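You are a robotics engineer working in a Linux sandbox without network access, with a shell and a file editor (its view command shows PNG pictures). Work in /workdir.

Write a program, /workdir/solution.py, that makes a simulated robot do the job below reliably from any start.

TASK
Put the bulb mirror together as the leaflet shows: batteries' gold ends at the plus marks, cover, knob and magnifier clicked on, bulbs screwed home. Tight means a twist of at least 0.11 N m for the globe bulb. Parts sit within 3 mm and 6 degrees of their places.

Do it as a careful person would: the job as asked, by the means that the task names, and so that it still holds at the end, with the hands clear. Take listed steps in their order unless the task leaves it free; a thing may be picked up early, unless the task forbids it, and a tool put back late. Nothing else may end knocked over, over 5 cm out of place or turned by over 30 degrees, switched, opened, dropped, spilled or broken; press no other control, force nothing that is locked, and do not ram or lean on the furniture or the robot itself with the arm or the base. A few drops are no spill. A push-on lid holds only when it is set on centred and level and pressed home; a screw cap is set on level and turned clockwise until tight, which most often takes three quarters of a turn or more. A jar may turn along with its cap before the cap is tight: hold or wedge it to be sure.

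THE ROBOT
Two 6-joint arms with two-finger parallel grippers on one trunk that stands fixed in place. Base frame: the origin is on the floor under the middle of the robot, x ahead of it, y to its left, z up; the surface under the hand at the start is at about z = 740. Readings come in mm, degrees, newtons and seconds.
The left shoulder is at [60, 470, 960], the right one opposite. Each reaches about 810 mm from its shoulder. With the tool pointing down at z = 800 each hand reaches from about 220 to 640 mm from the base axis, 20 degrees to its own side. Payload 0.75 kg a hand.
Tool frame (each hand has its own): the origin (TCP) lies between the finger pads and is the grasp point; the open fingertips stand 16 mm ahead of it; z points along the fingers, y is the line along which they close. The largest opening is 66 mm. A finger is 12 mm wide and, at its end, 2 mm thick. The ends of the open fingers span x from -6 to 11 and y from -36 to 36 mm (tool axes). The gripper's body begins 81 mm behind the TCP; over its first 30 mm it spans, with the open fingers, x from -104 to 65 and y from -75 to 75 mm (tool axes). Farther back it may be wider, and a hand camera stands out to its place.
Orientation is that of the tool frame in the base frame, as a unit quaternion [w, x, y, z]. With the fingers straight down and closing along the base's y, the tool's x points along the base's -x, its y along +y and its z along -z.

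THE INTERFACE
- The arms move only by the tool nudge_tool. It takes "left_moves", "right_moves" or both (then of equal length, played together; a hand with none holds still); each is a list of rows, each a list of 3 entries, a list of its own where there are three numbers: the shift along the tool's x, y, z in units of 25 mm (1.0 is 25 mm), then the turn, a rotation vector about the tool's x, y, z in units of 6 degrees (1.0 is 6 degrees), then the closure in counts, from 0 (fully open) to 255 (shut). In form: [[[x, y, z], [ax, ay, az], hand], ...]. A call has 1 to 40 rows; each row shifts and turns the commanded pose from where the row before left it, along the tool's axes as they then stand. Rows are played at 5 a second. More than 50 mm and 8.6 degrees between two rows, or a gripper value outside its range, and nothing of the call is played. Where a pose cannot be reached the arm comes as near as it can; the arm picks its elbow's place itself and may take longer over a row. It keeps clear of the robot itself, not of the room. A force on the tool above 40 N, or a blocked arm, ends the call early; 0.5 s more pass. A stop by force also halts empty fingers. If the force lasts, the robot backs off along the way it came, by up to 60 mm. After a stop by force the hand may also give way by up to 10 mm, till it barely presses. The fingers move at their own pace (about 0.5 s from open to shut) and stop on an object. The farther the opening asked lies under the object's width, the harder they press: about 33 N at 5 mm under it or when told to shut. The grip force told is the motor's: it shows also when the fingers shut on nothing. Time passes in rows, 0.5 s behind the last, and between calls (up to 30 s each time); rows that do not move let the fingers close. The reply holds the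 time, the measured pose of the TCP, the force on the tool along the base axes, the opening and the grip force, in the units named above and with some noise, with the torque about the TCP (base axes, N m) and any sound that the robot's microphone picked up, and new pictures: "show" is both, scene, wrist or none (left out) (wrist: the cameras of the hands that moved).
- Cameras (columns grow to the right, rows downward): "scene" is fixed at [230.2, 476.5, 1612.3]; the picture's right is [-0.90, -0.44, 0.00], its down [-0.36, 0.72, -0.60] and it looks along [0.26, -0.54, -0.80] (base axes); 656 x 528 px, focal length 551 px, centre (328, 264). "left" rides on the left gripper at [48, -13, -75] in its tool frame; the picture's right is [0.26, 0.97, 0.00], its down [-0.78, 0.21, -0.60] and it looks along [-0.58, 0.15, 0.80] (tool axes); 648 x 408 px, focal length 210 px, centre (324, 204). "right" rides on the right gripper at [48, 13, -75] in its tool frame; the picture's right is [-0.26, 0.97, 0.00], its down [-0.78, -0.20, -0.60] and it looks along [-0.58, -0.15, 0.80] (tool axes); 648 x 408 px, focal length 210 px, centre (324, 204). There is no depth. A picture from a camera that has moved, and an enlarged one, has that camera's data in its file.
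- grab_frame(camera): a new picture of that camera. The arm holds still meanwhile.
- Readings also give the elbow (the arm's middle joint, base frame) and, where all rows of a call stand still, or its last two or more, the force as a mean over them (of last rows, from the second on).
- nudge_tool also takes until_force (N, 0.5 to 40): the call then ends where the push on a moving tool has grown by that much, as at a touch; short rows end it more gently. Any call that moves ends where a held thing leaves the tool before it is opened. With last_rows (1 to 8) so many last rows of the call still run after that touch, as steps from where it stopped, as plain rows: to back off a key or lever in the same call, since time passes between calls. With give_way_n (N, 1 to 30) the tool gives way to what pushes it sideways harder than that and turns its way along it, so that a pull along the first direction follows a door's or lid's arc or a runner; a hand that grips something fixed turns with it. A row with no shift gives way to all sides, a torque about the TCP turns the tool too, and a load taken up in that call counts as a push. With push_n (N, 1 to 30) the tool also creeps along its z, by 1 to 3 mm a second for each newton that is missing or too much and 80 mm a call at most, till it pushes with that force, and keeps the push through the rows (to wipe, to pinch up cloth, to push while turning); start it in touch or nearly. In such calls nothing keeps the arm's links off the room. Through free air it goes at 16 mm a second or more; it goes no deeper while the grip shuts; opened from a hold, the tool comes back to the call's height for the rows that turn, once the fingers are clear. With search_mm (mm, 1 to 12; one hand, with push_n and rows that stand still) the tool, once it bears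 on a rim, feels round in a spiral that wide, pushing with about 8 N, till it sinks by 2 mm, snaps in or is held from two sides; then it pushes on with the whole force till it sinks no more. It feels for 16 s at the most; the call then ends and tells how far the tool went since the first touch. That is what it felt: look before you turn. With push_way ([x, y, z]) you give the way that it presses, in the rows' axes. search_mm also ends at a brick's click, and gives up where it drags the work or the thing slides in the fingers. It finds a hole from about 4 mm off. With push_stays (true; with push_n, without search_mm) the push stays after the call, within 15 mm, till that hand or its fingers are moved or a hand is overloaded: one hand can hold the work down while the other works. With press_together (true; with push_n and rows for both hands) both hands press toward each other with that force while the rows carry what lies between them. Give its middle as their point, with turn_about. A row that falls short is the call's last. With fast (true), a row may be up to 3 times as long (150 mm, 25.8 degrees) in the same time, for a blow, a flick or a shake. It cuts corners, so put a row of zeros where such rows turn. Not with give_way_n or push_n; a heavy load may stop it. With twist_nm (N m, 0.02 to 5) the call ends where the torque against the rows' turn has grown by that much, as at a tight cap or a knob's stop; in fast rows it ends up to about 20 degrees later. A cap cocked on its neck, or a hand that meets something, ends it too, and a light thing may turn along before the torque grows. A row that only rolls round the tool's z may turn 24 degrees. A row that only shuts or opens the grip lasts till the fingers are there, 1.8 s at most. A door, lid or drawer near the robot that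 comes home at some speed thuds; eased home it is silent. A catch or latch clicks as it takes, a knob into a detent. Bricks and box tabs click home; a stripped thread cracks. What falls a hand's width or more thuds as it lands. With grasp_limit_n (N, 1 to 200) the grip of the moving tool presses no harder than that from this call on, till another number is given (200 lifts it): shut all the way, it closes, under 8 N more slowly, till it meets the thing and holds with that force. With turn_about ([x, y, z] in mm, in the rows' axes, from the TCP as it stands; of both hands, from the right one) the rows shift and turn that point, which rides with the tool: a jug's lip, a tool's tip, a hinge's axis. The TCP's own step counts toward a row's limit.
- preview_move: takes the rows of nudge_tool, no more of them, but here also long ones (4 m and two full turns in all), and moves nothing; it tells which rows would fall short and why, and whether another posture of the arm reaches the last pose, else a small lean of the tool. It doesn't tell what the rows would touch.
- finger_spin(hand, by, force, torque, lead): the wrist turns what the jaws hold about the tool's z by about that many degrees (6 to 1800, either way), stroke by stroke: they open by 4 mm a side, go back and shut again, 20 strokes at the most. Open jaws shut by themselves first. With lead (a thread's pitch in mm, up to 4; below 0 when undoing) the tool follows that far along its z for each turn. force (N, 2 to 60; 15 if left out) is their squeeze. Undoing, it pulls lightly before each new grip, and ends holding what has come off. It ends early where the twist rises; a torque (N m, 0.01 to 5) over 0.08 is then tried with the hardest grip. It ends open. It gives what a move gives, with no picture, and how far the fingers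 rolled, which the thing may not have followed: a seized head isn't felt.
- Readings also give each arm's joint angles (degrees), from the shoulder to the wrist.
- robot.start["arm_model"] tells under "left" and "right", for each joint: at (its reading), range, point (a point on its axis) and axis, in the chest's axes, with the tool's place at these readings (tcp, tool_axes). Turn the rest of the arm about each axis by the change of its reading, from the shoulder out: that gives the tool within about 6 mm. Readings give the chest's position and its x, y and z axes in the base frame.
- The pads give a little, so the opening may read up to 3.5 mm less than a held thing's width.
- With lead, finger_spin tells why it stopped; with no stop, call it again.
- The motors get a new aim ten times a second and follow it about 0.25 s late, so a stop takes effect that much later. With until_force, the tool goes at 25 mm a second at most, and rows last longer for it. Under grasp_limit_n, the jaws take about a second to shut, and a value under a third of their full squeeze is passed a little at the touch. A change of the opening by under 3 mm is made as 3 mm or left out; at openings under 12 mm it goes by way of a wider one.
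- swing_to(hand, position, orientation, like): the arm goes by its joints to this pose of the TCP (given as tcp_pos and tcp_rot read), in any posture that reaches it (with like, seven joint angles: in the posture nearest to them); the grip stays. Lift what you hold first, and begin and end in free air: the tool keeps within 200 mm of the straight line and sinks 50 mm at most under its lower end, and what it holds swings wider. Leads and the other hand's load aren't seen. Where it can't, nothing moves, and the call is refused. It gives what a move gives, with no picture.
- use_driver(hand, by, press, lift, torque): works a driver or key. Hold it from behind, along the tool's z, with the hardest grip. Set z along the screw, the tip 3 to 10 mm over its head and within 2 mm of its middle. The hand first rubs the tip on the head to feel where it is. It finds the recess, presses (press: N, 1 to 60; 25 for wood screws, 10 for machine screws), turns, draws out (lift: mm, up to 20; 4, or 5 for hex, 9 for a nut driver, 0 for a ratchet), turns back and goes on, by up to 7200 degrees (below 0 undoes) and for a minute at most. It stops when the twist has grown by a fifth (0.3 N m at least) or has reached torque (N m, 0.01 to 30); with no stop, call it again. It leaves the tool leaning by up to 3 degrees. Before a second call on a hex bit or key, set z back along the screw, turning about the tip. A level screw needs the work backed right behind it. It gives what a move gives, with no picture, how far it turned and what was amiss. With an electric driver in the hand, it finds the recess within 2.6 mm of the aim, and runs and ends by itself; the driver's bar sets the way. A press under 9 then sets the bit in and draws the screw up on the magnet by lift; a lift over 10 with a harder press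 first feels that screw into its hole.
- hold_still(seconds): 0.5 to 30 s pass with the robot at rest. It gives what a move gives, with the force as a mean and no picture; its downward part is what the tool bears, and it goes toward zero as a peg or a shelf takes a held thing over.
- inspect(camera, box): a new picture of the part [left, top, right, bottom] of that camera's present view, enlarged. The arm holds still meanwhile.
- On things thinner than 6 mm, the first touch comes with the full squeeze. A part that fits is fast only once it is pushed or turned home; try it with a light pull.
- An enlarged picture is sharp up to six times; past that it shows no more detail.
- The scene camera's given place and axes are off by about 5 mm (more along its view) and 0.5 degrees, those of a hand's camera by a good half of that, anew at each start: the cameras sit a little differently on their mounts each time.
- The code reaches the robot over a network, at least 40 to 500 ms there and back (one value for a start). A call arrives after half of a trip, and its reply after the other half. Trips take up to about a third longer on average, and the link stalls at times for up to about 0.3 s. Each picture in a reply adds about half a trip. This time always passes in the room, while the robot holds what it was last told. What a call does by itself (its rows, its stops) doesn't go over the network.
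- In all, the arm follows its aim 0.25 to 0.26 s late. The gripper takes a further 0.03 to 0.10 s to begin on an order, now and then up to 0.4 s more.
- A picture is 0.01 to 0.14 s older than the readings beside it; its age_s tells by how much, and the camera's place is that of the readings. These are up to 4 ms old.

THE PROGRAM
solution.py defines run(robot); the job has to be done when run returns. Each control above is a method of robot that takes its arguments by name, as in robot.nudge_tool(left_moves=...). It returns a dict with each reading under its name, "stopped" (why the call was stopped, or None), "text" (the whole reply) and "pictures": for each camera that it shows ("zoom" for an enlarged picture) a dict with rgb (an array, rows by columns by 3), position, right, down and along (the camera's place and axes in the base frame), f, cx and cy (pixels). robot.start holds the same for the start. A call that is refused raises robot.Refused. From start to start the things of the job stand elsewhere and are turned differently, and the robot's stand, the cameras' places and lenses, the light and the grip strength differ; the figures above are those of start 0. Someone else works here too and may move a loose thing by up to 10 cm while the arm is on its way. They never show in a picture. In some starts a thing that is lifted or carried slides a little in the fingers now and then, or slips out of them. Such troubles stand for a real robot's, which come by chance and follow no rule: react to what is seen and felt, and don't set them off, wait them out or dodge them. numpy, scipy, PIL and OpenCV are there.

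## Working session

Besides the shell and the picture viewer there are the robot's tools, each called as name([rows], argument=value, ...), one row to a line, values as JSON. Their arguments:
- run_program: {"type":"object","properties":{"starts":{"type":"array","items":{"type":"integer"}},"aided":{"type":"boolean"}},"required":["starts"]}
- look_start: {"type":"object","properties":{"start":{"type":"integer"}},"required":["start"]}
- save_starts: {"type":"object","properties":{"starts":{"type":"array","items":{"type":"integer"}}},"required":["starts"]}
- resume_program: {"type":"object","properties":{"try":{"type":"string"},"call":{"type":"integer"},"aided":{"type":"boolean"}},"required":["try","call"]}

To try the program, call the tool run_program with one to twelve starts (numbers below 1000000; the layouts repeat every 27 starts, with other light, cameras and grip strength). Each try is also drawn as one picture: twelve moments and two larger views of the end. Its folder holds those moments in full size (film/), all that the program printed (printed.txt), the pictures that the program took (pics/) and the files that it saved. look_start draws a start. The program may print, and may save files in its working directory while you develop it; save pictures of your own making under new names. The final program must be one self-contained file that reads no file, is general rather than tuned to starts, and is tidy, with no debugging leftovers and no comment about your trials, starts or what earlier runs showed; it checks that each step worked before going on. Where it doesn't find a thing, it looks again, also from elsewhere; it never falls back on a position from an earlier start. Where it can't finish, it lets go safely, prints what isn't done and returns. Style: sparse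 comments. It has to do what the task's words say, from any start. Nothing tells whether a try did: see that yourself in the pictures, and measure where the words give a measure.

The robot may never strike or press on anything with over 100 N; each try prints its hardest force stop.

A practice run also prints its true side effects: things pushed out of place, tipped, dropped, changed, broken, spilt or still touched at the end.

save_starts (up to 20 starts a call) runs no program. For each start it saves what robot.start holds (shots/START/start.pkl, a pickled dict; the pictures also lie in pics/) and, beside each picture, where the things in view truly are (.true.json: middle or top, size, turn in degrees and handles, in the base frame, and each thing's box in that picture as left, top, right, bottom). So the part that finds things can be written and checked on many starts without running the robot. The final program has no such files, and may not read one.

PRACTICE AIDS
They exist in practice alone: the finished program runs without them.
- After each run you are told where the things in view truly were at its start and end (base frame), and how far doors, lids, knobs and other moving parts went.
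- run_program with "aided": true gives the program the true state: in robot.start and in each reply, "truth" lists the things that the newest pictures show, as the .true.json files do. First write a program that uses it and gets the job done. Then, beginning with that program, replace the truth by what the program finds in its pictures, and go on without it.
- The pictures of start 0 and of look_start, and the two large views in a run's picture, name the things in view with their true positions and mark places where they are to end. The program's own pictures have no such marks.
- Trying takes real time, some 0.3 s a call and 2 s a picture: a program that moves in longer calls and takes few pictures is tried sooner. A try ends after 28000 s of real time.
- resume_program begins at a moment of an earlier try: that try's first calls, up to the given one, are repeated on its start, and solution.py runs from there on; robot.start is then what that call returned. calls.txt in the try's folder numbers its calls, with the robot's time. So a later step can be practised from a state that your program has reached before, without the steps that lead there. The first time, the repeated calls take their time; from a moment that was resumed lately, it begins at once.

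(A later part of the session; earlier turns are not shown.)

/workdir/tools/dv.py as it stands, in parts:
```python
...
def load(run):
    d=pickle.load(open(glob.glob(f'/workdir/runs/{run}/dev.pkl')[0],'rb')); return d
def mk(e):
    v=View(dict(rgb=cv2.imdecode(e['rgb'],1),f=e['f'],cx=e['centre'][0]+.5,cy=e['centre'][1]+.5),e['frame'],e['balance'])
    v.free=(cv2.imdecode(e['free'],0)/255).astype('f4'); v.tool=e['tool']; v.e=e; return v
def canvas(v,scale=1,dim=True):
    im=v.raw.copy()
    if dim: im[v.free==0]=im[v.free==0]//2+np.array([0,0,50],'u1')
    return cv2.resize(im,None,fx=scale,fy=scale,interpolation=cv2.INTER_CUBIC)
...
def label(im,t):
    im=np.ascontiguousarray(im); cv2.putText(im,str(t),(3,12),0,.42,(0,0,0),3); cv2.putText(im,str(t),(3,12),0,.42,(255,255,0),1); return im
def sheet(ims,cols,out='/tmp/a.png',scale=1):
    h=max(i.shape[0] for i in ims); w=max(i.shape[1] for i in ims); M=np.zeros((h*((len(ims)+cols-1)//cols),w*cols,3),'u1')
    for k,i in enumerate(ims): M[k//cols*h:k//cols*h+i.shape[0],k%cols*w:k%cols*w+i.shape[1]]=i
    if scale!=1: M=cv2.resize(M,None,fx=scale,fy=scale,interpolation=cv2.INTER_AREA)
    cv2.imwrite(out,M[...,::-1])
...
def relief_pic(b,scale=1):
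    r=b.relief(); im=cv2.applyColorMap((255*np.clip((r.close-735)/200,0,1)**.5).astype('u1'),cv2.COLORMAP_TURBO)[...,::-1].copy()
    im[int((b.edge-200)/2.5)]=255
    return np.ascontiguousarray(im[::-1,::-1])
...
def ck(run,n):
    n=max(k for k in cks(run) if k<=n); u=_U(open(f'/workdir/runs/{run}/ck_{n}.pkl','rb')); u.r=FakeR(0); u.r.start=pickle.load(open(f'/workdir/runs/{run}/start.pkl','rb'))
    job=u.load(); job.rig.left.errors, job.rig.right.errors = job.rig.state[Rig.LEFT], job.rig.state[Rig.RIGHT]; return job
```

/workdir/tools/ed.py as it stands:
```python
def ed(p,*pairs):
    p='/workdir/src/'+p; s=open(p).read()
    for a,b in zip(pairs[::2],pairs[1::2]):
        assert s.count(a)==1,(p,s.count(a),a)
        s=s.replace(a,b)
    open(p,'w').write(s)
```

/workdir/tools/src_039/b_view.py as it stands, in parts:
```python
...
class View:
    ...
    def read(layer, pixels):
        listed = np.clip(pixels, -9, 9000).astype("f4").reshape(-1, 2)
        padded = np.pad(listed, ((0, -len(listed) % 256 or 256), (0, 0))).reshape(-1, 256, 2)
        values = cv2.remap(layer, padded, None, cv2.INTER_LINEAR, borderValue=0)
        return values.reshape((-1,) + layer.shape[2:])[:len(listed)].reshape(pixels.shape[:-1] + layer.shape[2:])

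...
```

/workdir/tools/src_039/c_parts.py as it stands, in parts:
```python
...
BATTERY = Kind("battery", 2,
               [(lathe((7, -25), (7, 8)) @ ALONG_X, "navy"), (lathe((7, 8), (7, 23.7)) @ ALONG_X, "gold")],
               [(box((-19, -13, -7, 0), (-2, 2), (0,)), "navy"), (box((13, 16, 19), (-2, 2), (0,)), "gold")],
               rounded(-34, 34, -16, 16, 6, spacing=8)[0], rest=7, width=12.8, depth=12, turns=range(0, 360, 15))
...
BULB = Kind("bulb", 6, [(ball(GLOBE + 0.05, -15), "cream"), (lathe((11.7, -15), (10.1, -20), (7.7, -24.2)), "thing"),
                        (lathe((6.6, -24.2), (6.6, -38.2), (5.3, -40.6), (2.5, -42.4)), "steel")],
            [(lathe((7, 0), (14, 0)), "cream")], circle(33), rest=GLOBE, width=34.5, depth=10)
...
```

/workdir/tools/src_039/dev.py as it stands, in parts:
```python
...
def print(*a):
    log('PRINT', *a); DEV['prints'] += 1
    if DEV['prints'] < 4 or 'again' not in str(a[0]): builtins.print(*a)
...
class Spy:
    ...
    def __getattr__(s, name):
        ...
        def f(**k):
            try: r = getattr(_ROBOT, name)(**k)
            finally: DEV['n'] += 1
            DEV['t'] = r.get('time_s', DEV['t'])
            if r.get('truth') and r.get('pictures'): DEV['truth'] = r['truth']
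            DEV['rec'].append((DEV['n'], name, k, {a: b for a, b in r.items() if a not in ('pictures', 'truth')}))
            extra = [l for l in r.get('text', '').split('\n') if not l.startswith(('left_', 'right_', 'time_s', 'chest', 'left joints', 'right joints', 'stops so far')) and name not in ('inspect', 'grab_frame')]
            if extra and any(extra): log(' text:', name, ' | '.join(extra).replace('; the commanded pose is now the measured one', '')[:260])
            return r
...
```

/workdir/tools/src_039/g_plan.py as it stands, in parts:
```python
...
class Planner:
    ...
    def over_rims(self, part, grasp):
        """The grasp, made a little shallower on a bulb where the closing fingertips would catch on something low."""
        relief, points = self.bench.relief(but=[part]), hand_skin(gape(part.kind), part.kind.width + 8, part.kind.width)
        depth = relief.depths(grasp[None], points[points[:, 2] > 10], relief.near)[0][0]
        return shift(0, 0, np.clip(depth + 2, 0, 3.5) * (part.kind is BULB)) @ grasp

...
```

View /workdir/runs/039_start59/film.png

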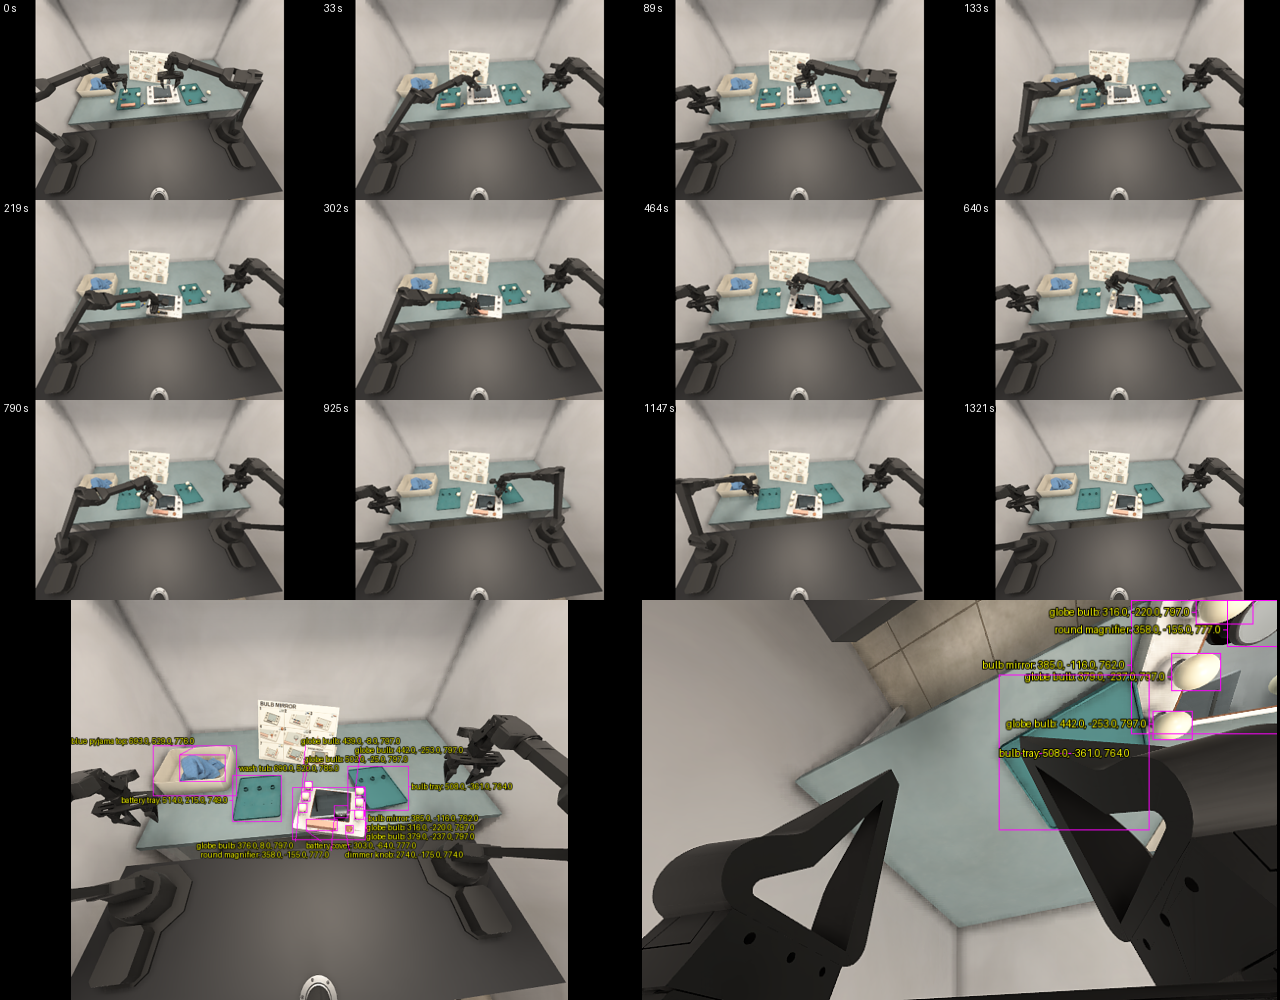

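```bash
cd /workdir && awk -F'[][ ]' '$2>=208 && $2<=240' runs/039_start59/log.txt | grep -v " mirror [lr]" | sed 's/\(bu\)([-0-9,]*)//g' | cut -c1-150; cat > /tmp/t1.py <<'EOF'
exec(open('/workdir/tools/dv.py').read())
d=load('039_start59'); ims=[]
for e in d['views']:
    if 212<=e['n']<=227 and e['tag'] in('observe','part'):
        v=mk(e); im=canvas(v,1,False); ims.append(label(cv2.resize(im,(432,272)),f"{e['n']} {e['tag']}"))
job=ck('039_start59',216); print(job.bench.trays, [(p.kind.name,p.place) for p in job.bench.loose if p.kind is not BULB])
ims.append(cv2.resize(relief_pic(job.bench)[90:226,330:546],(432,272),interpolation=cv2.INTER_NEAREST))
for r in d['rec']:
    if 219<=r[0]<=226: print(r[0],r[1],r[3].get('right_wrist_force'),r[3].get('right_width'),r[3].get('right_tcp_pos'))
sheet(ims,2)
EOF
python /tmp/t1.py
```

```text
[208 356] text: nudge_tool head pan, tilt: [-6.1, 51.4] | heard: snap
[208 356] bear16 from -1.1 off [0.3 -0.1 -2.4] F [0.3 0.3 24.3] w 0.0
[209 358] text: nudge_tool head pan, tilt: [-6.1, 51.4]
[210 359] text: nudge_tool head pan, tilt: [-6.1, 51.4]
[211 361] text: nudge_tool head pan, tilt: [-6.1, 51.4]
[212 361] fit knob share 0.87 hits 110 change [2.3 2.5 0. -0.7 0.9 -3.4] true-est [-4.8 0.5 2.9] tilt 0/3
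[212 361] FETCH magnifier
[212 361] pickup magnifier cost 1.2 right [415.1 -486.7 757.6] tilt 0 q [-2. 35. 71. -1. 36. 75.]
[213 362] text: nudge_tool head pan, tilt: [-6.1, 51.4]
[214 368] text: nudge_tool head pan, tilt: [-6.1, 51.4]
[214 368] loose   ma(414,-484)    
[215 368] fit magnifier share 0.90 hits 206 change [-0.1 0.1 0. -0.2 -1.6 -1.4] true-est [-2.5 2.8 1.2] tilt 0/0
[215 368] pickup magnifier cost 1.1 right [413.5 -485.7 757.8] tilt 0 q [-2. 35. 71. -1. 36. 65.]
[216 369] text: nudge_tool head pan, tilt: [-6.1, 51.4]
[217 371] text: nudge_tool head pan, tilt: [-6.1, 51.4]
[218 373] text: nudge_tool head pan, tilt: [-6.1, 51.4]
[219 374] text: nudge_tool head pan, tilt: [-6.1, 51.4]
[220 374] text: nudge_tool head pan, tilt: [-6.1, 51.4]
[221 375] text: nudge_tool head pan, tilt: [-6.1, 51.4]
[222 376] text: nudge_tool head pan, tilt: [-6.1, 51.4]
[222 376] settle x4 z 767.8 elbow 71 tilt 0 off [-0.9 0.3 -0.3] F [-0.7 -0.1 1.6] w 65.6
[223 377] text: nudge_tool head pan, tilt: [-6.1, 51.4]
[224 379] text: nudge_tool head pan, tilt: [-6.1, 51.4]
[225 379] fit magnifier held share 0.66 hits 121 change [-0.5 0.4 0.1 -0.2 0. 1.7] true-est [-2.6 2.4 -0.4] tilt 0/1
[225 379] INSERT right magnifier
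[226 385] text: nudge_tool head pan, tilt: [-6.1, 51.4]
[227 385] fit magnifier held share 0.67 hits 125 change [-6.1 -2.6 -0.1 -0.6 2. -1.2] true-est [-4.1 1.2 1.3] tilt 3/7
[228 387] text: nudge_tool head pan, tilt: [-6.1, 51.4]
[229 388] text: nudge_tool head pan, tilt: [-6.1, 51.4]
[230 389] text: nudge_tool head pan, tilt: [-6.1, 51.4]
[231 390] text: nudge_tool head pan, tilt: [-6.1, 51.4]
[232 391] text: nudge_tool head pan, tilt: [-6.1, 51.4]
[232 391] settle x4 z 792.0 elbow 101 tilt 7 off [-0.7 0.4 1.1] F [0.8 0.4 1.2] w 53.6
[233 391] text: nudge_tool head pan, tilt: [-6.1, 51.4]
[234 392] text: nudge_tool head pan, tilt: [-6.1, 51.4]
[235 393] text: nudge_tool head pan, tilt: [-6.1, 51.4]
[235 393] lower x3 z 781.0 elbow 101 tilt 7 off [0.9 0.4 1.5] F [0.3 1.3 4.9] w 53.6
[236 394] text: nudge_tool head pan, tilt: [-6.1, 51.4]
[236 394] bear5 from 1.5 off [0.6 -0. -0. ] F [0.6 0.1 5.9] w 53.6
[237 395] text: nudge_tool head pan, tilt: [-6.1, 51.4] | heard: snap
[237 395] bear13 from -0.0 off [-0.2 -0.2 -1.6] F [1.3 1.7 14.8] w 54.0
[238 395] text: nudge_tool head pan, tilt: [-6.1, 51.4]
[239 396] text: nudge_tool head pan, tilt: [-6.1, 51.4]
[240 398] text: nudge_tool head pan, tilt: [-6.1, 51.4]
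[240 398] PRESS_HOME magnifier
[array([[ 393.01, -523.46],
       [ 374.37, -310.34],
       [ 634.5 , -287.58],
       [ 653.15, -500.7 ]], dtype=float32), array([[649.79, 106.58],
       [387.38, 111.16],
       [391.07, 322.36],
       [653.47, 317.78]], dtype=float32)] [('magnifier', array([ 415.13, -486.7 ,  757.56]))]
219 nudge_tool [1.0, -0.7, 3.4] 65.6 [412.2, -485.9, 777.3]
220 nudge_tool [0.9, -0.6, 1.9] 65.6 [411.3, -485.6, 773.6]
221 nudge_tool [-0.3, 0.5, 1.6] 65.6 [410.8, -485.2, 768.9]
222 nudge_tool [-0.7, -0.1, 1.6] 65.6 [410.5, -485.5, 766.4]
223 nudge_tool [-0.7, 0.7, 7.6] 54.0 [410.4, -486.0, 766.2]
224 nudge_tool [0.7, -0.1, -4.7] 54.0 [410.7, -486.9, 801.0]
225 inspect None None None
226 nudge_tool [-3.0, -3.3, 0.1] 53.6 [365.9, -152.2, 855.8]
```

View /tmp/a.png

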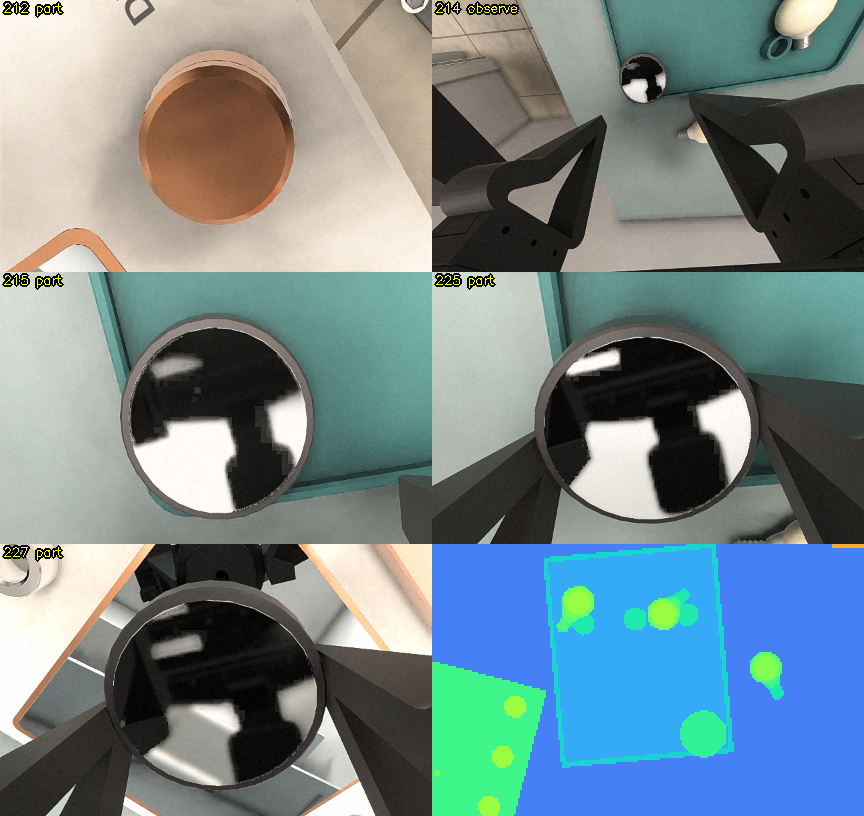

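```bash
cd /workdir && cat > /tmp/e6.py <<'EOF'
exec(open('/workdir/tools/ed.py').read())
ed('g_plan.py','''        """The grasp, made a little shallower on a bulb where the closing fingertips would catch on something low."""''',
'''        """The grasp, a little shallower on a tall part where the closing fingertips would catch on something low."""''',
'''0, 3.5) * (part.kind is BULB)) @ grasp''','''0, 3.5) * (part.kind is not BATTERY)) @ grasp''')
ed('dev.py',"'stops so far'))","'stops so far', 'head pan'))")
EOF
python /tmp/e6.py; cat > tools/moved.py <<'EOF'
import pickle,glob,sys,numpy as np
for f in sorted(sum([glob.glob(f'/workdir/runs/{r}_*/dev.pkl') for r in sys.argv[1:]],[])):
    d=pickle.load(open(f,'rb')); out=[]
    for name in ('bulb tray','battery tray','wash tub'):
        seq=[(e['n'],e['act'],np.array(t['centre'],float)) for e in d['views'] for t in e['truth'] if t['name']==name]
        for (n0,a0,c0),(n1,a1,c1) in zip(seq,seq[1:]):
            if np.linalg.norm(c1-c0)>2.5: out.append(f'{name} {n0}-{n1} {a1} {(c1-c0).round().tolist()}')
    if out: print(f.split('/')[-2],'; '.join(out)[:330])
EOF
python tools/moved.py 031 033 037 039; grep -l "head pan" runs/03[1379]*/log.txt | wc -l; for r in 61 63 66 64; do echo == $r; grep -B2 "PRINT.*\(missed\|click\|sit\)" runs/039_start$r/log.txt | grep -v " mirror [lr]\|head pan"| cut -c1-130; done
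```

```text
031_start47 wash tub 714-727 search_round [6.0, 1.0, 0.0]; wash tub 730-737 fetch [10.0, 3.0, 0.0]
033_start35 bulb tray 632-642 fetch [-3.0, -1.0, 0.0]
033_start74 wash tub 774-787 search_round [5.0, 1.0, 0.0]
037_start101 wash tub 706-719 search_round [4.0, -1.0, 0.0]
037_start71 bulb tray 49-60 pull_mirror [-1.0, -4.0, 0.0]
039_start121 battery tray 417-427 fetch [-2.0, 2.0, 0.0]
039_start59 bulb tray 215-225 fetch [0.0, 0.0, 18.0]; bulb tray 225-226 insert [2.0, 43.0, -3.0]
1
== 61
[617 1003] pickup right bulb 2 cost 6.4 left [588.3 138.1 763.6] tilt 24 q [-34. 65. 128. 12. 42. -36.]
[624 1017] settle x4 z 773.8 elbow 129 tilt 24 off [1.4 -1.7 4.5] F [0.2 -0.4 0.4] w 51.9
[625 1019] PRINT the left hand missed its grip; trying again
== 63
[231 385] fit cover share 0.96 hits 153 change [0.7 0.7 -0.1 -0.7 -0. -1.3] true-est [1.8 -0.3 0.3] tilt 0/1
[231 385] PRINT cover did not click; trying again
--
[660 1054] pickup right bulb 2 cost 4.0 right [613.6 -389.2 764. ] tilt 10 q [13. 70. 143. -11. 75. -8.]
[664 1062] settle x1 z 773.6 elbow 143 tilt 10 off [2.2 -2.1 19.3] F [-3.6 -2.3 8.4] w 52.3
[665 1063] PRINT the right hand missed its grip; trying again
== 66
[125 273] fit battery share 0.79 hits 78 change [-0. -11.8 -0.4 -2.3 -0.6 3.5] true-est [2.6 5.8 -0.5] tilt 15/12
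[125 273] PRINT battery 1 does not sit right; trying again
== 64
```

```bash
cd /workdir && python tools/lint.py; grep -n '.\{121,\}' src/[a-h]_*.py; ./build.sh final && mkdir -p tools/src_040 && cp src/[a-h]_*.py src/dev.py tools/src_040/ && wc solution.py && grep -n "open(\|pickle\|truth\|DEV" solution.py; md5sum solution.py
```

```text
unused ['run']
undefined {'namedtuple'}
  2170  12777 106666 solution.py
ff9784b00635f3b378196412db9a4fc2  solution.py
```

run_program(starts=[1001,1002,1003,1004,1005,1006,1007,1008,1009,1010,1011,1012])

```text
start 1001: the program ran to its end; ended at 1183 s after 741 calls; force stops 0; side effects: none; picture: runs/040_start1001/film.png
truly, at the start (base frame, mm): bulb mirror middle [525.0, -100.0, 762.0], turned -90.0 degrees; battery middle [454.0, 293.0, 752.0], turned -149.0 degrees; battery middle [354.0, 176.0, 747.0], turned -40.0 degrees; battery cover middle [434.0, 189.0, 756.0], turned -86.0 degrees; dimmer knob middle [417.0, -286.0, 748.0], turned 78.0 degrees; round magnifier middle [422.0, -472.0, 755.0], turned 9.0 degrees; globe bulb middle [651.0, 305.0, 761.0], turned 41.0 degrees; globe bulb middle [556.0, 265.0, 760.0], turned -75.0 degrees; globe bulb middle [540.0, 90.0, 755.0], turned -74.0 degrees; globe bulb middle [473.0, -357.0, 760.0], turned -98.0 degrees; globe bulb middle [586.0, -420.0, 760.0], turned -82.0 degrees; globe bulb middle [555.0, -488.0, 775.0], turned -90.0 degrees; battery tray middle [531.0, 223.0, 749.0], turned -90.0 degrees; bulb tray middle [510.0, -423.0, 749.0], turned -90.0 degrees
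truly, at the end (base frame, mm): bulb mirror middle [400.0, -71.0, 762.0], turned -96.0 degrees; battery cover middle [312.0, -31.0, 777.0], turned -96.0 degrees; dimmer knob middle [300.0, -145.0, 774.0], turned 61.0 degrees; round magnifier middle [379.0, -113.0, 777.0], turned 62.0 degrees; globe bulb middle [502.0, 37.0, 797.0], turned 132.0 degrees; globe bulb middle [413.0, -191.0, 797.0], turned 116.0 degrees; globe bulb middle [348.0, -184.0, 797.0], turned 17.0 degrees; globe bulb middle [373.0, 51.0, 797.0], turned -74.0 degrees; globe bulb middle [477.0, -197.0, 797.0], turned -69.0 degrees; globe bulb middle [437.0, 44.0, 797.0], turned -77.0 degrees; bulb tray middle [510.0, -423.0, 749.0], turned -90.0 degrees; battery tray middle [531.0, 223.0, 749.0], turned -90.0 degrees; blue pyjama top middle [693.0, 529.0, 776.0], its own corners (two of the hem, then the upper outer ends) [[614.0, 525.0, 745.0], [686.0, 533.0, 745.0], [742.0, 431.0, 745.0], [638.0, 606.0, 745.0]], the middle of its top edge [777.0, 506.0, 749.0], 20% lying open; wash tub middle [690.0, 520.0, 785.0], turned -90.0 degrees
the knob has been moved; trying again
The bulb mirror is put together.

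start 1002: the program ran to its end; ended at 1387 s after 720 calls; force stops 0; side effects: none; picture: runs/040_start1002/film.png
truly, at the start (base frame, mm): bulb mirror middle [510.0, -118.0, 762.0], turned -174.0 degrees; battery middle [452.0, 70.0, 747.0], turned 125.0 degrees; battery middle [486.0, 266.0, 752.0], turned 115.0 degrees; battery cover middle [417.0, 236.0, 756.0], turned -95.0 degrees; dimmer knob middle [375.0, -297.0, 748.0], turned 50.0 degrees; round magnifier middle [422.0, -438.0, 755.0], turned 170.0 degrees; globe bulb middle [556.0, 314.0, 761.0], turned -56.0 degrees; globe bulb middle [529.0, 228.0, 760.0], turned -135.0 degrees; globe bulb middle [484.0, 150.0, 762.0], turned -102.0 degrees; globe bulb middle [532.0, -304.0, 761.0], turned -13.0 degrees; globe bulb middle [537.0, -376.0, 760.0], turned 102.0 degrees; globe bulb middle [521.0, -558.0, 755.0], turned -31.0 degrees; bulb tray middle [514.0, -396.0, 749.0], turned -93.0 degrees; battery tray middle [512.0, 227.0, 749.0], turned -95.0 degrees
truly, at the end (base frame, mm): bulb mirror middle [386.0, -89.0, 761.0], turned 180.0 degrees; battery cover middle [417.0, 3.0, 776.0], turned -1.0 degrees; dimmer knob middle [302.0, 4.0, 772.0], turned 120.0 degrees; round magnifier middle [342.0, -72.0, 775.0], turned -130.0 degrees; globe bulb middle [268.0, -48.0, 794.0], turned 79.0 degrees; globe bulb middle [268.0, -113.0, 794.0], turned 95.0 degrees; globe bulb middle [504.0, -50.0, 797.0], turned 95.0 degrees; globe bulb middle [267.0, -178.0, 794.0], turned -75.0 degrees; globe bulb middle [503.0, -180.0, 797.0], turned -131.0 degrees; globe bulb middle [504.0, -115.0, 797.0], turned -126.0 degrees; bulb tray middle [514.0, -396.0, 749.0], turned -93.0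 degrees; battery tray middle [513.0, 227.0, 749.0], turned -95.0 degrees; blue pyjama top middle [693.0, 529.0, 776.0], its own corners (two of the hem, then the upper outer ends) [[614.0, 525.0, 745.0], [686.0, 533.0, 745.0], [742.0, 431.0, 745.0], [638.0, 606.0, 745.0]], the middle of its top edge [777.0, 506.0, 749.0], 20% lying open; wash tub middle [690.0, 520.0, 785.0], turned -90.0 degrees
The bulb mirror is put together.

start 1003: the program ran to its end; ended at 1561 s after 832 calls; force stops 0; side effects: none; picture: runs/040_start1003/film.png
truly, at the start (base frame, mm): bulb mirror middle [538.0, -70.0, 762.0], turned 87.0 degrees; battery middle [342.0, 87.0, 747.0], turned -156.0 degrees; battery middle [493.0, 233.0, 752.0], turned 151.0 degrees; battery cover middle [427.0, 230.0, 756.0], turned -90.0 degrees; dimmer knob middle [486.0, -352.0, 753.0], turned -78.0 degrees; round magnifier middle [373.0, -529.0, 750.0], turned 53.0 degrees; globe bulb middle [547.0, 314.0, 760.0], turned -35.0 degrees; globe bulb middle [660.0, 292.0, 759.0], turned 37.0 degrees; globe bulb middle [539.0, 158.0, 760.0], turned 112.0 degrees; globe bulb middle [541.0, -350.0, 775.0], turned -78.0 degrees; globe bulb middle [529.0, -427.0, 760.0], turned -12.0 degrees; globe bulb middle [587.0, -550.0, 755.0], turned -119.0 degrees; battery tray middle [522.0, 230.0, 749.0], turned -90.0 degrees
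truly, at the end (base frame, mm): bulb mirror middle [378.0, -144.0, 762.0], turned 77.0 degrees; battery cover middle [461.0, -194.0, 777.0], turned -103.0 degrees; dimmer knob middle [487.0, -82.0, 774.0], turned -23.0 degrees; round magnifier middle [404.0, -105.0, 777.0], turned 91.0 degrees; globe bulb middle [380.0, -24.0, 797.0], turned 123.0 degrees; globe bulb middle [317.0, -9.0, 797.0], turned 85.0 degrees; globe bulb middle [443.0, -38.0, 797.0], turned 158.0 degrees; globe bulb middle [391.0, -268.0, 797.0], turned -131.0 degrees; globe bulb middle [328.0, -254.0, 797.0], turned 174.0 degrees; globe bulb middle [265.0, -240.0, 797.0], turned -135.0 degrees; bulb tray middle [510.0, -423.0, 749.0], turned -77.0 degrees; battery tray middle [521.0, 230.0, 749.0], turned -90.0 degrees; blue pyjama top middle [693.0, 529.0, 776.0], its own corners (two of the hem, then the upper outer ends) [[614.0, 525.0, 745.0], [686.0, 533.0, 745.0], [742.0, 431.0, 745.0], [638.0, 606.0, 745.0]], the middle of its top edge [777.0, 506.0, 749.0], 20% lying open; wash tub middle [690.0, 520.0, 785.0], turned -90.0 degrees
The bulb mirror is put together.

start 1004: the program ran to its end; ended at 1308 s after 782 calls; force stops 0; side effects: none; picture: runs/040_start1004/film.png
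truly, at the start (base frame, mm): bulb mirror middle [519.0, -107.0, 762.0], turned -91.0 degrees; battery middle [498.0, 271.0, 752.0], turned 85.0 degrees; battery middle [418.0, 84.0, 747.0], turned -47.0 degrees; battery cover middle [420.0, 215.0, 756.0], turned -90.0 degrees; dimmer knob middle [412.0, -351.0, 753.0], turned -34.0 degrees; round magnifier middle [411.0, -483.0, 755.0], turned 90.0 degrees; globe bulb middle [489.0, 367.0, 755.0], turned 56.0 degrees; globe bulb middle [589.0, 262.0, 760.0], turned 76.0 degrees; globe bulb middle [544.0, 120.0, 761.0], turned -64.0 degrees; globe bulb middle [568.0, -322.0, 761.0], turned 87.0 degrees; globe bulb middle [568.0, -442.0, 760.0], turned -94.0 degrees; globe bulb middle [485.0, -567.0, 755.0], turned -116.0 degrees; battery tray middle [515.0, 215.0, 749.0], turned -90.0 degrees; bulb tray middle [507.0, -401.0, 749.0], turned -85.0 degrees
truly, at the end (base frame, mm): bulb mirror middle [393.0, -72.0, 762.0], turned -91.0 degrees; battery cover middle [302.0, -41.0, 777.0], turned -91.0 degrees; dimmer knob middle [301.0, -156.0, 774.0], turned 1.0 degrees; round magnifier middle [377.0, -115.0, 777.0], turned 129.0 degrees; globe bulb middle [484.0, 46.0, 797.0], turned 137.0 degrees; globe bulb middle [417.0, -190.0, 797.0], turned 115.0 degrees; globe bulb middle [352.0, -189.0, 797.0], turned 110.0 degrees; globe bulb middle [482.0, -190.0, 797.0], turned 167.0 degrees; globe bulb middle [354.0, 47.0, 797.0], turned -122.0 degrees; globe bulb middle [419.0, 46.0, 797.0], turned -77.0 degrees; bulb tray middle [506.0, -402.0, 749.0], turned -85.0 degrees; battery tray middle [515.0, 215.0, 749.0], turned -90.0 degrees
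The bulb mirror is put together.

start 1005: the program ran to its end; ended at 1336 s after 744 calls; force stops 0; side effects: none; picture: runs/040_start1005/film.png
truly, at the start (base frame, mm): bulb mirror middle [514.0, -119.0, 762.0], turned -87.0 degrees; battery middle [469.0, 354.0, 747.0], turned -165.0 degrees; battery middle [490.0, 283.0, 752.0], turned 160.0 degrees; battery cover middle [430.0, 194.0, 756.0], turned -85.0 degrees; dimmer knob middle [443.0, -370.0, 753.0], turned -41.0 degrees; round magnifier middle [440.0, -493.0, 755.0], turned 75.0 degrees; globe bulb middle [611.0, 252.0, 760.0], turned -63.0 degrees; globe bulb middle [549.0, 184.0, 760.0], turned -85.0 degrees; globe bulb middle [572.0, 112.0, 762.0], turned -7.0 degrees; globe bulb middle [535.0, -346.0, 760.0], turned -173.0 degrees; globe bulb middle [541.0, -415.0, 760.0], turned -144.0 degrees; globe bulb middle [537.0, -550.0, 755.0], turned -163.0 degrees; battery tray middle [525.0, 202.0, 749.0], turned -85.0 degrees
truly, at the end (base frame, mm): bulb mirror middle [389.0, -73.0, 762.0], turned -101.0 degrees; battery cover middle [305.0, -26.0, 777.0], turned -102.0 degrees; dimmer knob middle [282.0, -138.0, 774.0], turned 8.0 degrees; round magnifier middle [365.0, -113.0, 777.0], turned 44.0 degrees; globe bulb middle [437.0, 38.0, 797.0], turned 92.0 degrees; globe bulb middle [501.0, 25.0, 797.0], turned 115.0 degrees; globe bulb middle [373.0, 50.0, 797.0], turned 161.0 degrees; globe bulb middle [454.0, -207.0, 797.0], turned 142.0 degrees; globe bulb middle [390.0, -194.0, 797.0], turned 135.0 degrees; globe bulb middle [327.0, -181.0, 797.0], turned 116.0 degrees; bulb tray middle [525.0, -427.0, 749.0], turned -97.0 degrees; battery tray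 middle [525.0, 203.0, 749.0], turned -85.0 degrees; blue pyjama top middle [693.0, 529.0, 776.0], its own corners (two of the hem, then the upper outer ends) [[614.0, 525.0, 745.0], [686.0, 533.0, 745.0], [742.0, 431.0, 745.0], [638.0, 606.0, 745.0]], the middle of its top edge [777.0, 506.0, 749.0], 20% lying open; wash tub middle [690.0, 520.0, 785.0], turned -90.0 degrees
right bulb 3 did not enter; trying again
The bulb mirror is put together.

start 1006: the program ran to its end; ended at 1316 s after 779 calls; force stops 0; side effects: none; picture: runs/040_start1006/film.png
truly, at the start (base frame, mm): bulb mirror middle [525.0, -100.0, 762.0], turned -112.0 degrees; battery middle [461.0, 357.0, 747.0], turned 150.0 degrees; battery middle [343.0, 162.0, 747.0], turned -145.0 degrees; battery cover middle [420.0, 215.0, 756.0], turned -90.0 degrees; dimmer knob middle [468.0, -328.0, 753.0], turned 30.0 degrees; round magnifier middle [416.0, -470.0, 755.0], turned -30.0 degrees; globe bulb middle [602.0, 282.0, 760.0], turned -180.0 degrees; globe bulb middle [533.0, 209.0, 765.0], turned -172.0 degrees; globe bulb middle [579.0, 134.0, 760.0], turned -107.0 degrees; globe bulb middle [576.0, -370.0, 760.0], turned -80.0 degrees; globe bulb middle [558.0, -410.0, 775.0], turned -88.0 degrees; globe bulb middle [628.0, -456.0, 761.0], turned 65.0 degrees; battery tray middle [515.0, 215.0, 749.0], turned -90.0 degrees
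truly, at the end (base frame, mm): bulb mirror middle [434.0, -182.0, 762.0], turned -174.0 degrees; battery cover middle [453.0, -87.0, 777.0], turned 6.0 degrees; dimmer knob middle [339.0, -100.0, 774.0], turned -23.0 degrees; round magnifier middle [388.0, -171.0, 777.0], turned -14.0 degrees; globe bulb middle [320.0, -220.0, 797.0], turned -81.0 degrees; globe bulb middle [312.0, -155.0, 797.0], turned 80.0 degrees; globe bulb middle [327.0, -285.0, 797.0], turned -62.0 degrees; globe bulb middle [561.0, -258.0, 797.0], turned -98.0 degrees; globe bulb middle [547.0, -129.0, 797.0], turned -108.0 degrees; globe bulb middle [554.0, -194.0, 797.0], turned -98.0 degrees; bulb tray middle [512.0, -411.0, 749.0], turned -88.0 degrees; battery tray middle [512.0, 216.0, 749.0], turned -90.0 degrees; blue pyjama top middle [693.0, 529.0, 776.0], its own corners (two of the hem, then the upper outer ends) [[614.0, 525.0, 745.0], [686.0, 533.0, 745.0], [742.0, 431.0, 745.0], [638.0, 606.0, 745.0]], the middle of its top edge [777.0, 506.0, 749.0], 20% lying open; wash tub middle [690.0, 520.0, 785.0], turned -90.0 degrees
The bulb mirror is put together.

start 1007: the program ran to its end; ended at 1321 s after 760 calls; force stops 0; side effects: none; picture: runs/040_start1007/film.png
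truly, at the start (base frame, mm): bulb mirror middle [524.0, -127.0, 762.0], turned -5.0 degrees; battery middle [488.0, 352.0, 747.0], turned 86.0 degrees; battery middle [419.0, 285.0, 752.0], turned -77.0 degrees; battery cover middle [353.0, 137.0, 751.0], turned -104.0 degrees; dimmer knob middle [445.0, -362.0, 753.0], turned 141.0 degrees; round magnifier middle [355.0, -438.0, 750.0], turned 170.0 degrees; globe bulb middle [560.0, 280.0, 775.0], turned -90.0 degrees; globe bulb middle [522.0, 200.0, 760.0], turned 22.0 degrees; globe bulb middle [549.0, 99.0, 758.0], turned -157.0 degrees; globe bulb middle [595.0, -314.0, 760.0], turned 130.0 degrees; globe bulb middle [583.0, -394.0, 775.0], turned -84.0 degrees; globe bulb middle [482.0, -464.0, 760.0], turned 116.0 degrees; battery tray middle [515.0, 215.0, 749.0], turned -90.0 degrees; bulb tray middle [538.0, -399.0, 749.0], turned -84.0 degrees
truly, at the end (base frame, mm): bulb mirror middle [417.0, -147.0, 762.0], turned -14.0 degrees; battery cover middle [367.0, -230.0, 777.0], turned -14.0 degrees; dimmer knob middle [479.0, -257.0, 774.0], turned 147.0 degrees; round magnifier middle [457.0, -173.0, 777.0], turned -164.0 degrees; globe bulb middle [324.0, -32.0, 797.0], turned -153.0 degrees; globe bulb middle [309.0, -95.0, 797.0], turned 92.0 degrees; globe bulb middle [523.0, -214.0, 797.0], turned 154.0 degrees; globe bulb middle [538.0, -151.0, 797.0], turned -117.0 degrees; globe bulb middle [553.0, -87.0, 797.0], turned -77.0 degrees; globe bulb middle [293.0, -159.0, 797.0], turned -76.0 degrees; bulb tray middle [537.0, -399.0, 749.0], turned -84.0 degrees; battery tray middle [514.0, 216.0, 749.0], turned -90.0 degrees; blue pyjama top middle [693.0, 529.0, 776.0], its own corners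 (two of the hem, then the upper outer ends) [[614.0, 525.0, 745.0], [686.0, 533.0, 745.0], [742.0, 431.0, 745.0], [638.0, 606.0, 745.0]], the middle of its top edge [777.0, 506.0, 749.0], 20% lying open; wash tub middle [690.0, 520.0, 785.0], turned -90.0 degrees
the bulb is not where it was; trying again
The bulb mirror is put together.

start 1008: the program ran to its end; ended at 1443 s after 789 calls; force stops 0; side effects: none; picture: runs/040_start1008/film.png
truly, at the start (base frame, mm): bulb mirror middle [557.0, -49.0, 762.0], turned -88.0 degrees; battery middle [513.0, 255.0, 752.0], turned -51.0 degrees; battery middle [353.0, 180.0, 747.0], turned -127.0 degrees; battery cover middle [445.0, 265.0, 756.0], turned -98.0 degrees; dimmer knob middle [501.0, -242.0, 748.0], turned 133.0 degrees; round magnifier middle [506.0, -497.0, 755.0], turned -45.0 degrees; globe bulb middle [599.0, 336.0, 766.0], turned 74.0 degrees; globe bulb middle [584.0, 245.0, 775.0], turned -98.0 degrees; globe bulb middle [532.0, 201.0, 760.0], turned 86.0 degrees; globe bulb middle [574.0, -308.0, 760.0], turned 105.0 degrees; globe bulb middle [605.0, -394.0, 764.0], turned 24.0 degrees; globe bulb middle [752.0, -459.0, 755.0], turned 131.0 degrees; battery tray middle [539.0, 252.0, 749.0], turned -98.0 degrees
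truly, at the end (base frame, mm): bulb mirror middle [396.0, -16.0, 762.0], turned -102.0 degrees; battery cover middle [312.0, 31.0, 777.0], turned -101.0 degrees; dimmer knob middle [289.0, -81.0, 774.0], turned 163.0 degrees; round magnifier middle [371.0, -56.0, 777.0], turned 84.0 degrees; globe bulb middle [380.0, 107.0, 797.0], turned 110.0 degrees; globe bulb middle [508.0, 81.0, 797.0], turned -120.0 degrees; globe bulb middle [444.0, 94.0, 797.0], turned 172.0 degrees; globe bulb middle [397.0, -137.0, 797.0], turned -167.0 degrees; globe bulb middle [460.0, -150.0, 797.0], turned -141.0 degrees; globe bulb middle [333.0, -124.0, 797.0], turned 63.0 degrees; bulb tray middle [531.0, -409.0, 749.0], turned -76.0 degrees; battery tray middle [539.0, 252.0, 749.0], turned -98.0 degrees; wash tub middle [690.0, 570.0, 785.0], turned -90.0 degrees
the cover has been moved; trying again
The bulb mirror is put together.

start 1009: the program ran to its end; ended at 1820 s after 889 calls; force stops 0; side effects: none; picture: runs/040_start1009/film.png
truly, at the start (base frame, mm): bulb mirror middle [575.0, -100.0, 762.0], turned -90.0 degrees; battery middle [466.0, 91.0, 747.0], turned -32.0 degrees; battery middle [394.0, 234.0, 747.0], turned -139.0 degrees; battery cover middle [470.0, 215.0, 756.0], turned -90.0 degrees; dimmer knob middle [503.0, -288.0, 748.0], turned 38.0 degrees; round magnifier middle [483.0, -483.0, 755.0], turned -89.0 degrees; globe bulb middle [617.0, 306.0, 761.0], turned -164.0 degrees; globe bulb middle [610.0, 215.0, 775.0], turned -90.0 degrees; globe bulb middle [635.0, 131.0, 761.0], turned -61.0 degrees; globe bulb middle [578.0, -347.0, 762.0], turned -21.0 degrees; globe bulb middle [587.0, -441.0, 775.0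], turned -89.0 degrees; globe bulb middle [609.0, -482.0, 760.0], turned 79.0 degrees
truly, at the end (base frame, mm): bulb mirror middle [454.0, -134.0, 762.0], turned -92.0 degrees; battery cover middle [363.0, -101.0, 777.0], turned -92.0 degrees; dimmer knob middle [359.0, -216.0, 774.0], turned 66.0 degrees; round magnifier middle [436.0, -178.0, 777.0], turned -50.0 degrees; globe bulb middle [474.0, -253.0, 797.0], turned -142.0 degrees; globe bulb middle [548.0, -19.0, 797.0], turned -56.0 degrees; globe bulb middle [409.0, -251.0, 797.0], turned -152.0 degrees; globe bulb middle [539.0, -255.0, 797.0], turned -64.0 degrees; globe bulb middle [483.0, -17.0, 797.0], turned -117.0 degrees; globe bulb middle [418.0, -15.0, 797.0], turned -134.0 degrees; bulb tray middle [542.0, -442.0, 749.0], turned -89.0 degrees
the bulb has been moved; trying again
The bulb mirror is put together.

start 1010: the program ran to its end; ended at 1324 s after 814 calls; force stops 0; side effects: none; picture: runs/040_start1010/film.png
truly, at the start (base frame, mm): bulb mirror middle [552.0, -123.0, 762.0], turned 8.0 degrees; battery middle [405.0, 143.0, 747.0], turned 31.0 degrees; battery middle [446.0, 70.0, 747.0], turned -152.0 degrees; battery cover middle [470.0, 215.0, 756.0], turned -90.0 degrees; dimmer knob middle [459.0, -356.0, 753.0], turned -15.0 degrees; round magnifier middle [508.0, -547.0, 750.0], turned -173.0 degrees; globe bulb middle [645.0, 287.0, 760.0], turned 161.0 degrees; globe bulb middle [553.0, 237.0, 760.0], turned 105.0 degrees; globe bulb middle [582.0, 118.0, 762.0], turned -167.0 degrees; globe bulb middle [559.0, -345.0, 775.0], turned -80.0 degrees; globe bulb middle [606.0, -411.0, 760.0], turned 54.0 degrees; globe bulb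 middle [543.0, -476.0, 760.0], turned -62.0 degrees; battery tray middle [565.0, 215.0, 749.0], turned -90.0 degrees; bulb tray middle [526.0, -417.0, 749.0], turned -80.0 degrees
truly, at the end (base frame, mm): bulb mirror middle [436.0, -153.0, 761.0], turned -2.0 degrees; battery cover middle [403.0, -244.0, 775.0], turned 178.0 degrees; dimmer knob middle [518.0, -247.0, 774.0], turned -76.0 degrees; round magnifier middle [479.0, -170.0, 776.0], turned -25.0 degrees; globe bulb middle [552.0, -196.0, 797.0], turned 103.0 degrees; globe bulb middle [554.0, -131.0, 797.0], turned -142.0 degrees; globe bulb middle [556.0, -66.0, 797.0], turned -152.0 degrees; globe bulb middle [320.0, -59.0, 794.0], turned -62.0 degrees; globe bulb middle [317.0, -189.0, 794.0], turned -78.0 degrees; globe bulb middle [318.0, -124.0, 794.0], turned -92.0 degrees; bulb tray middle [525.0, -417.0, 749.0], turned -80.0 degrees
the left hand missed its grip; trying again
The bulb mirror is put together.

start 1011: the program ran to its end; ended at 1364 s after 804 calls; force stops 0; side effects: none; picture: runs/040_start1011/film.png
truly, at the start (base frame, mm): bulb mirror middle [549.0, -113.0, 762.0], turned 18.0 degrees; battery middle [392.0, 208.0, 747.0], turned -150.0 degrees; battery middle [393.0, 97.0, 747.0], turned 109.0 degrees; battery cover middle [475.0, 230.0, 756.0], turned -92.0 degrees; dimmer knob middle [566.0, -372.0, 753.0], turned -19.0 degrees; round magnifier middle [475.0, -471.0, 755.0], turned -46.0 degrees; globe bulb middle [673.0, 284.0, 761.0], turned -60.0 degrees; globe bulb middle [583.0, 280.0, 760.0], turned -73.0 degrees; globe bulb middle [583.0, 92.0, 756.0], turned -88.0 degrees; globe bulb middle [617.0, -378.0, 775.0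], turned -100.0 degrees; globe bulb middle [599.0, -469.0, 760.0], turned -49.0 degrees; globe bulb middle [618.0, -599.0, 755.0], turned 165.0 degrees; battery tray middle [570.0, 228.0, 749.0], turned -92.0 degrees
truly, at the end (base frame, mm): bulb mirror middle [451.0, -186.0, 761.0], turned -5.0 degrees; battery cover middle [413.0, -275.0, 775.0], turned 175.0 degrees; dimmer knob middle [527.0, -285.0, 774.0], turned 5.0 degrees; round magnifier middle [493.0, -206.0, 776.0], turned -31.0 degrees; globe bulb middle [335.0, -151.0, 795.0], turned -31.0 degrees; globe bulb middle [570.0, -172.0, 797.0], turned 150.0 degrees; globe bulb middle [564.0, -236.0, 797.0], turned 105.0 degrees; globe bulb middle [340.0, -86.0, 795.0], turned -79.0 degrees; globe bulb middle [329.0, -216.0, 795.0], turned 134.0 degrees; globe bulb middle [576.0, -107.0, 797.0], turned -132.0 degrees; bulb tray middle [561.0, -435.0, 749.0], turned -100.0 degrees
the bulb has been moved; trying again
the bulb has been moved; trying again
The bulb mirror is put together.

start 1012: the program ran to its end; ended at 1603 s after 856 calls; force stops 0; side effects: none; picture: runs/040_start1012/film.png
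truly, at the start (base frame, mm): bulb mirror middle [618.0, -102.0, 762.0], turned -80.0 degrees; battery middle [555.0, 90.0, 747.0], turned 2.0 degrees; battery middle [531.0, 173.0, 752.0], turned -91.0 degrees; battery cover middle [482.0, 218.0, 756.0], turned -91.0 degrees; dimmer knob middle [506.0, -360.0, 753.0], turned -86.0 degrees; round magnifier middle [478.0, -456.0, 755.0], turned 177.0 degrees; globe bulb middle [540.0, 226.0, 760.0], turned -113.0 degrees; globe bulb middle [622.0, 217.0, 775.0], turned -91.0 degrees; globe bulb middle [621.0, 152.0, 775.0], turned -91.0 degrees; globe bulb middle [575.0, -333.0, 760.0], turned -82.0 degrees; globe bulb middle [614.0, -403.0, 775.0], turned -86.0 degrees; globe bulb middle [558.0, -568.0, 755.0], turned -82.0 degrees; bulb tray middle [569.0, -406.0, 749.0], turned -86.0 degrees; battery tray middle [577.0, 217.0, 749.0], turned -91.0 degrees
truly, at the end (base frame, mm): bulb mirror middle [509.0, -106.0, 762.0], turned -36.0 degrees; battery cover middle [431.0, -163.0, 777.0], turned -36.0 degrees; dimmer knob middle [525.0, -230.0, 774.0], turned -63.0 degrees; round magnifier middle [535.0, -145.0, 777.0], turned -139.0 degrees; globe bulb middle [582.0, -207.0, 797.0], turned -155.0 degrees; globe bulb middle [466.0, 36.0, 797.0], turned -102.0 degrees; globe bulb middle [428.0, -17.0, 797.0], turned -121.0 degrees; globe bulb middle [657.0, -101.0, 797.0], turned -179.0 degrees; globe bulb middle [390.0, -70.0, 797.0], turned -21.0 degrees; globe bulb middle [620.0, -154.0, 797.0], turned -160.0 degrees; bulb tray middle [568.0, -406.0, 749.0], turned -86.0 degrees
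the bulb lies otherwise than it seemed; trying again
right bulb 3 did not enter; trying again
The bulb mirror is put together.
```

```bash
cd /workdir && md5sum solution.py && wc -l solution.py && ls runs | tail -14 && ls runs/040_start1005
```

```text
ff9784b00635f3b378196412db9a4fc2  solution.py
2170 solution.py
039_start68
039_start94
040_start1001
040_start1002
040_start1003
040_start1004
040_start1005
040_start1006
040_start1007
040_start1008
040_start1009
040_start1010
040_start1011
040_start1012
calls.txt
film
film.png
pics
printed.txt
solution.py
```

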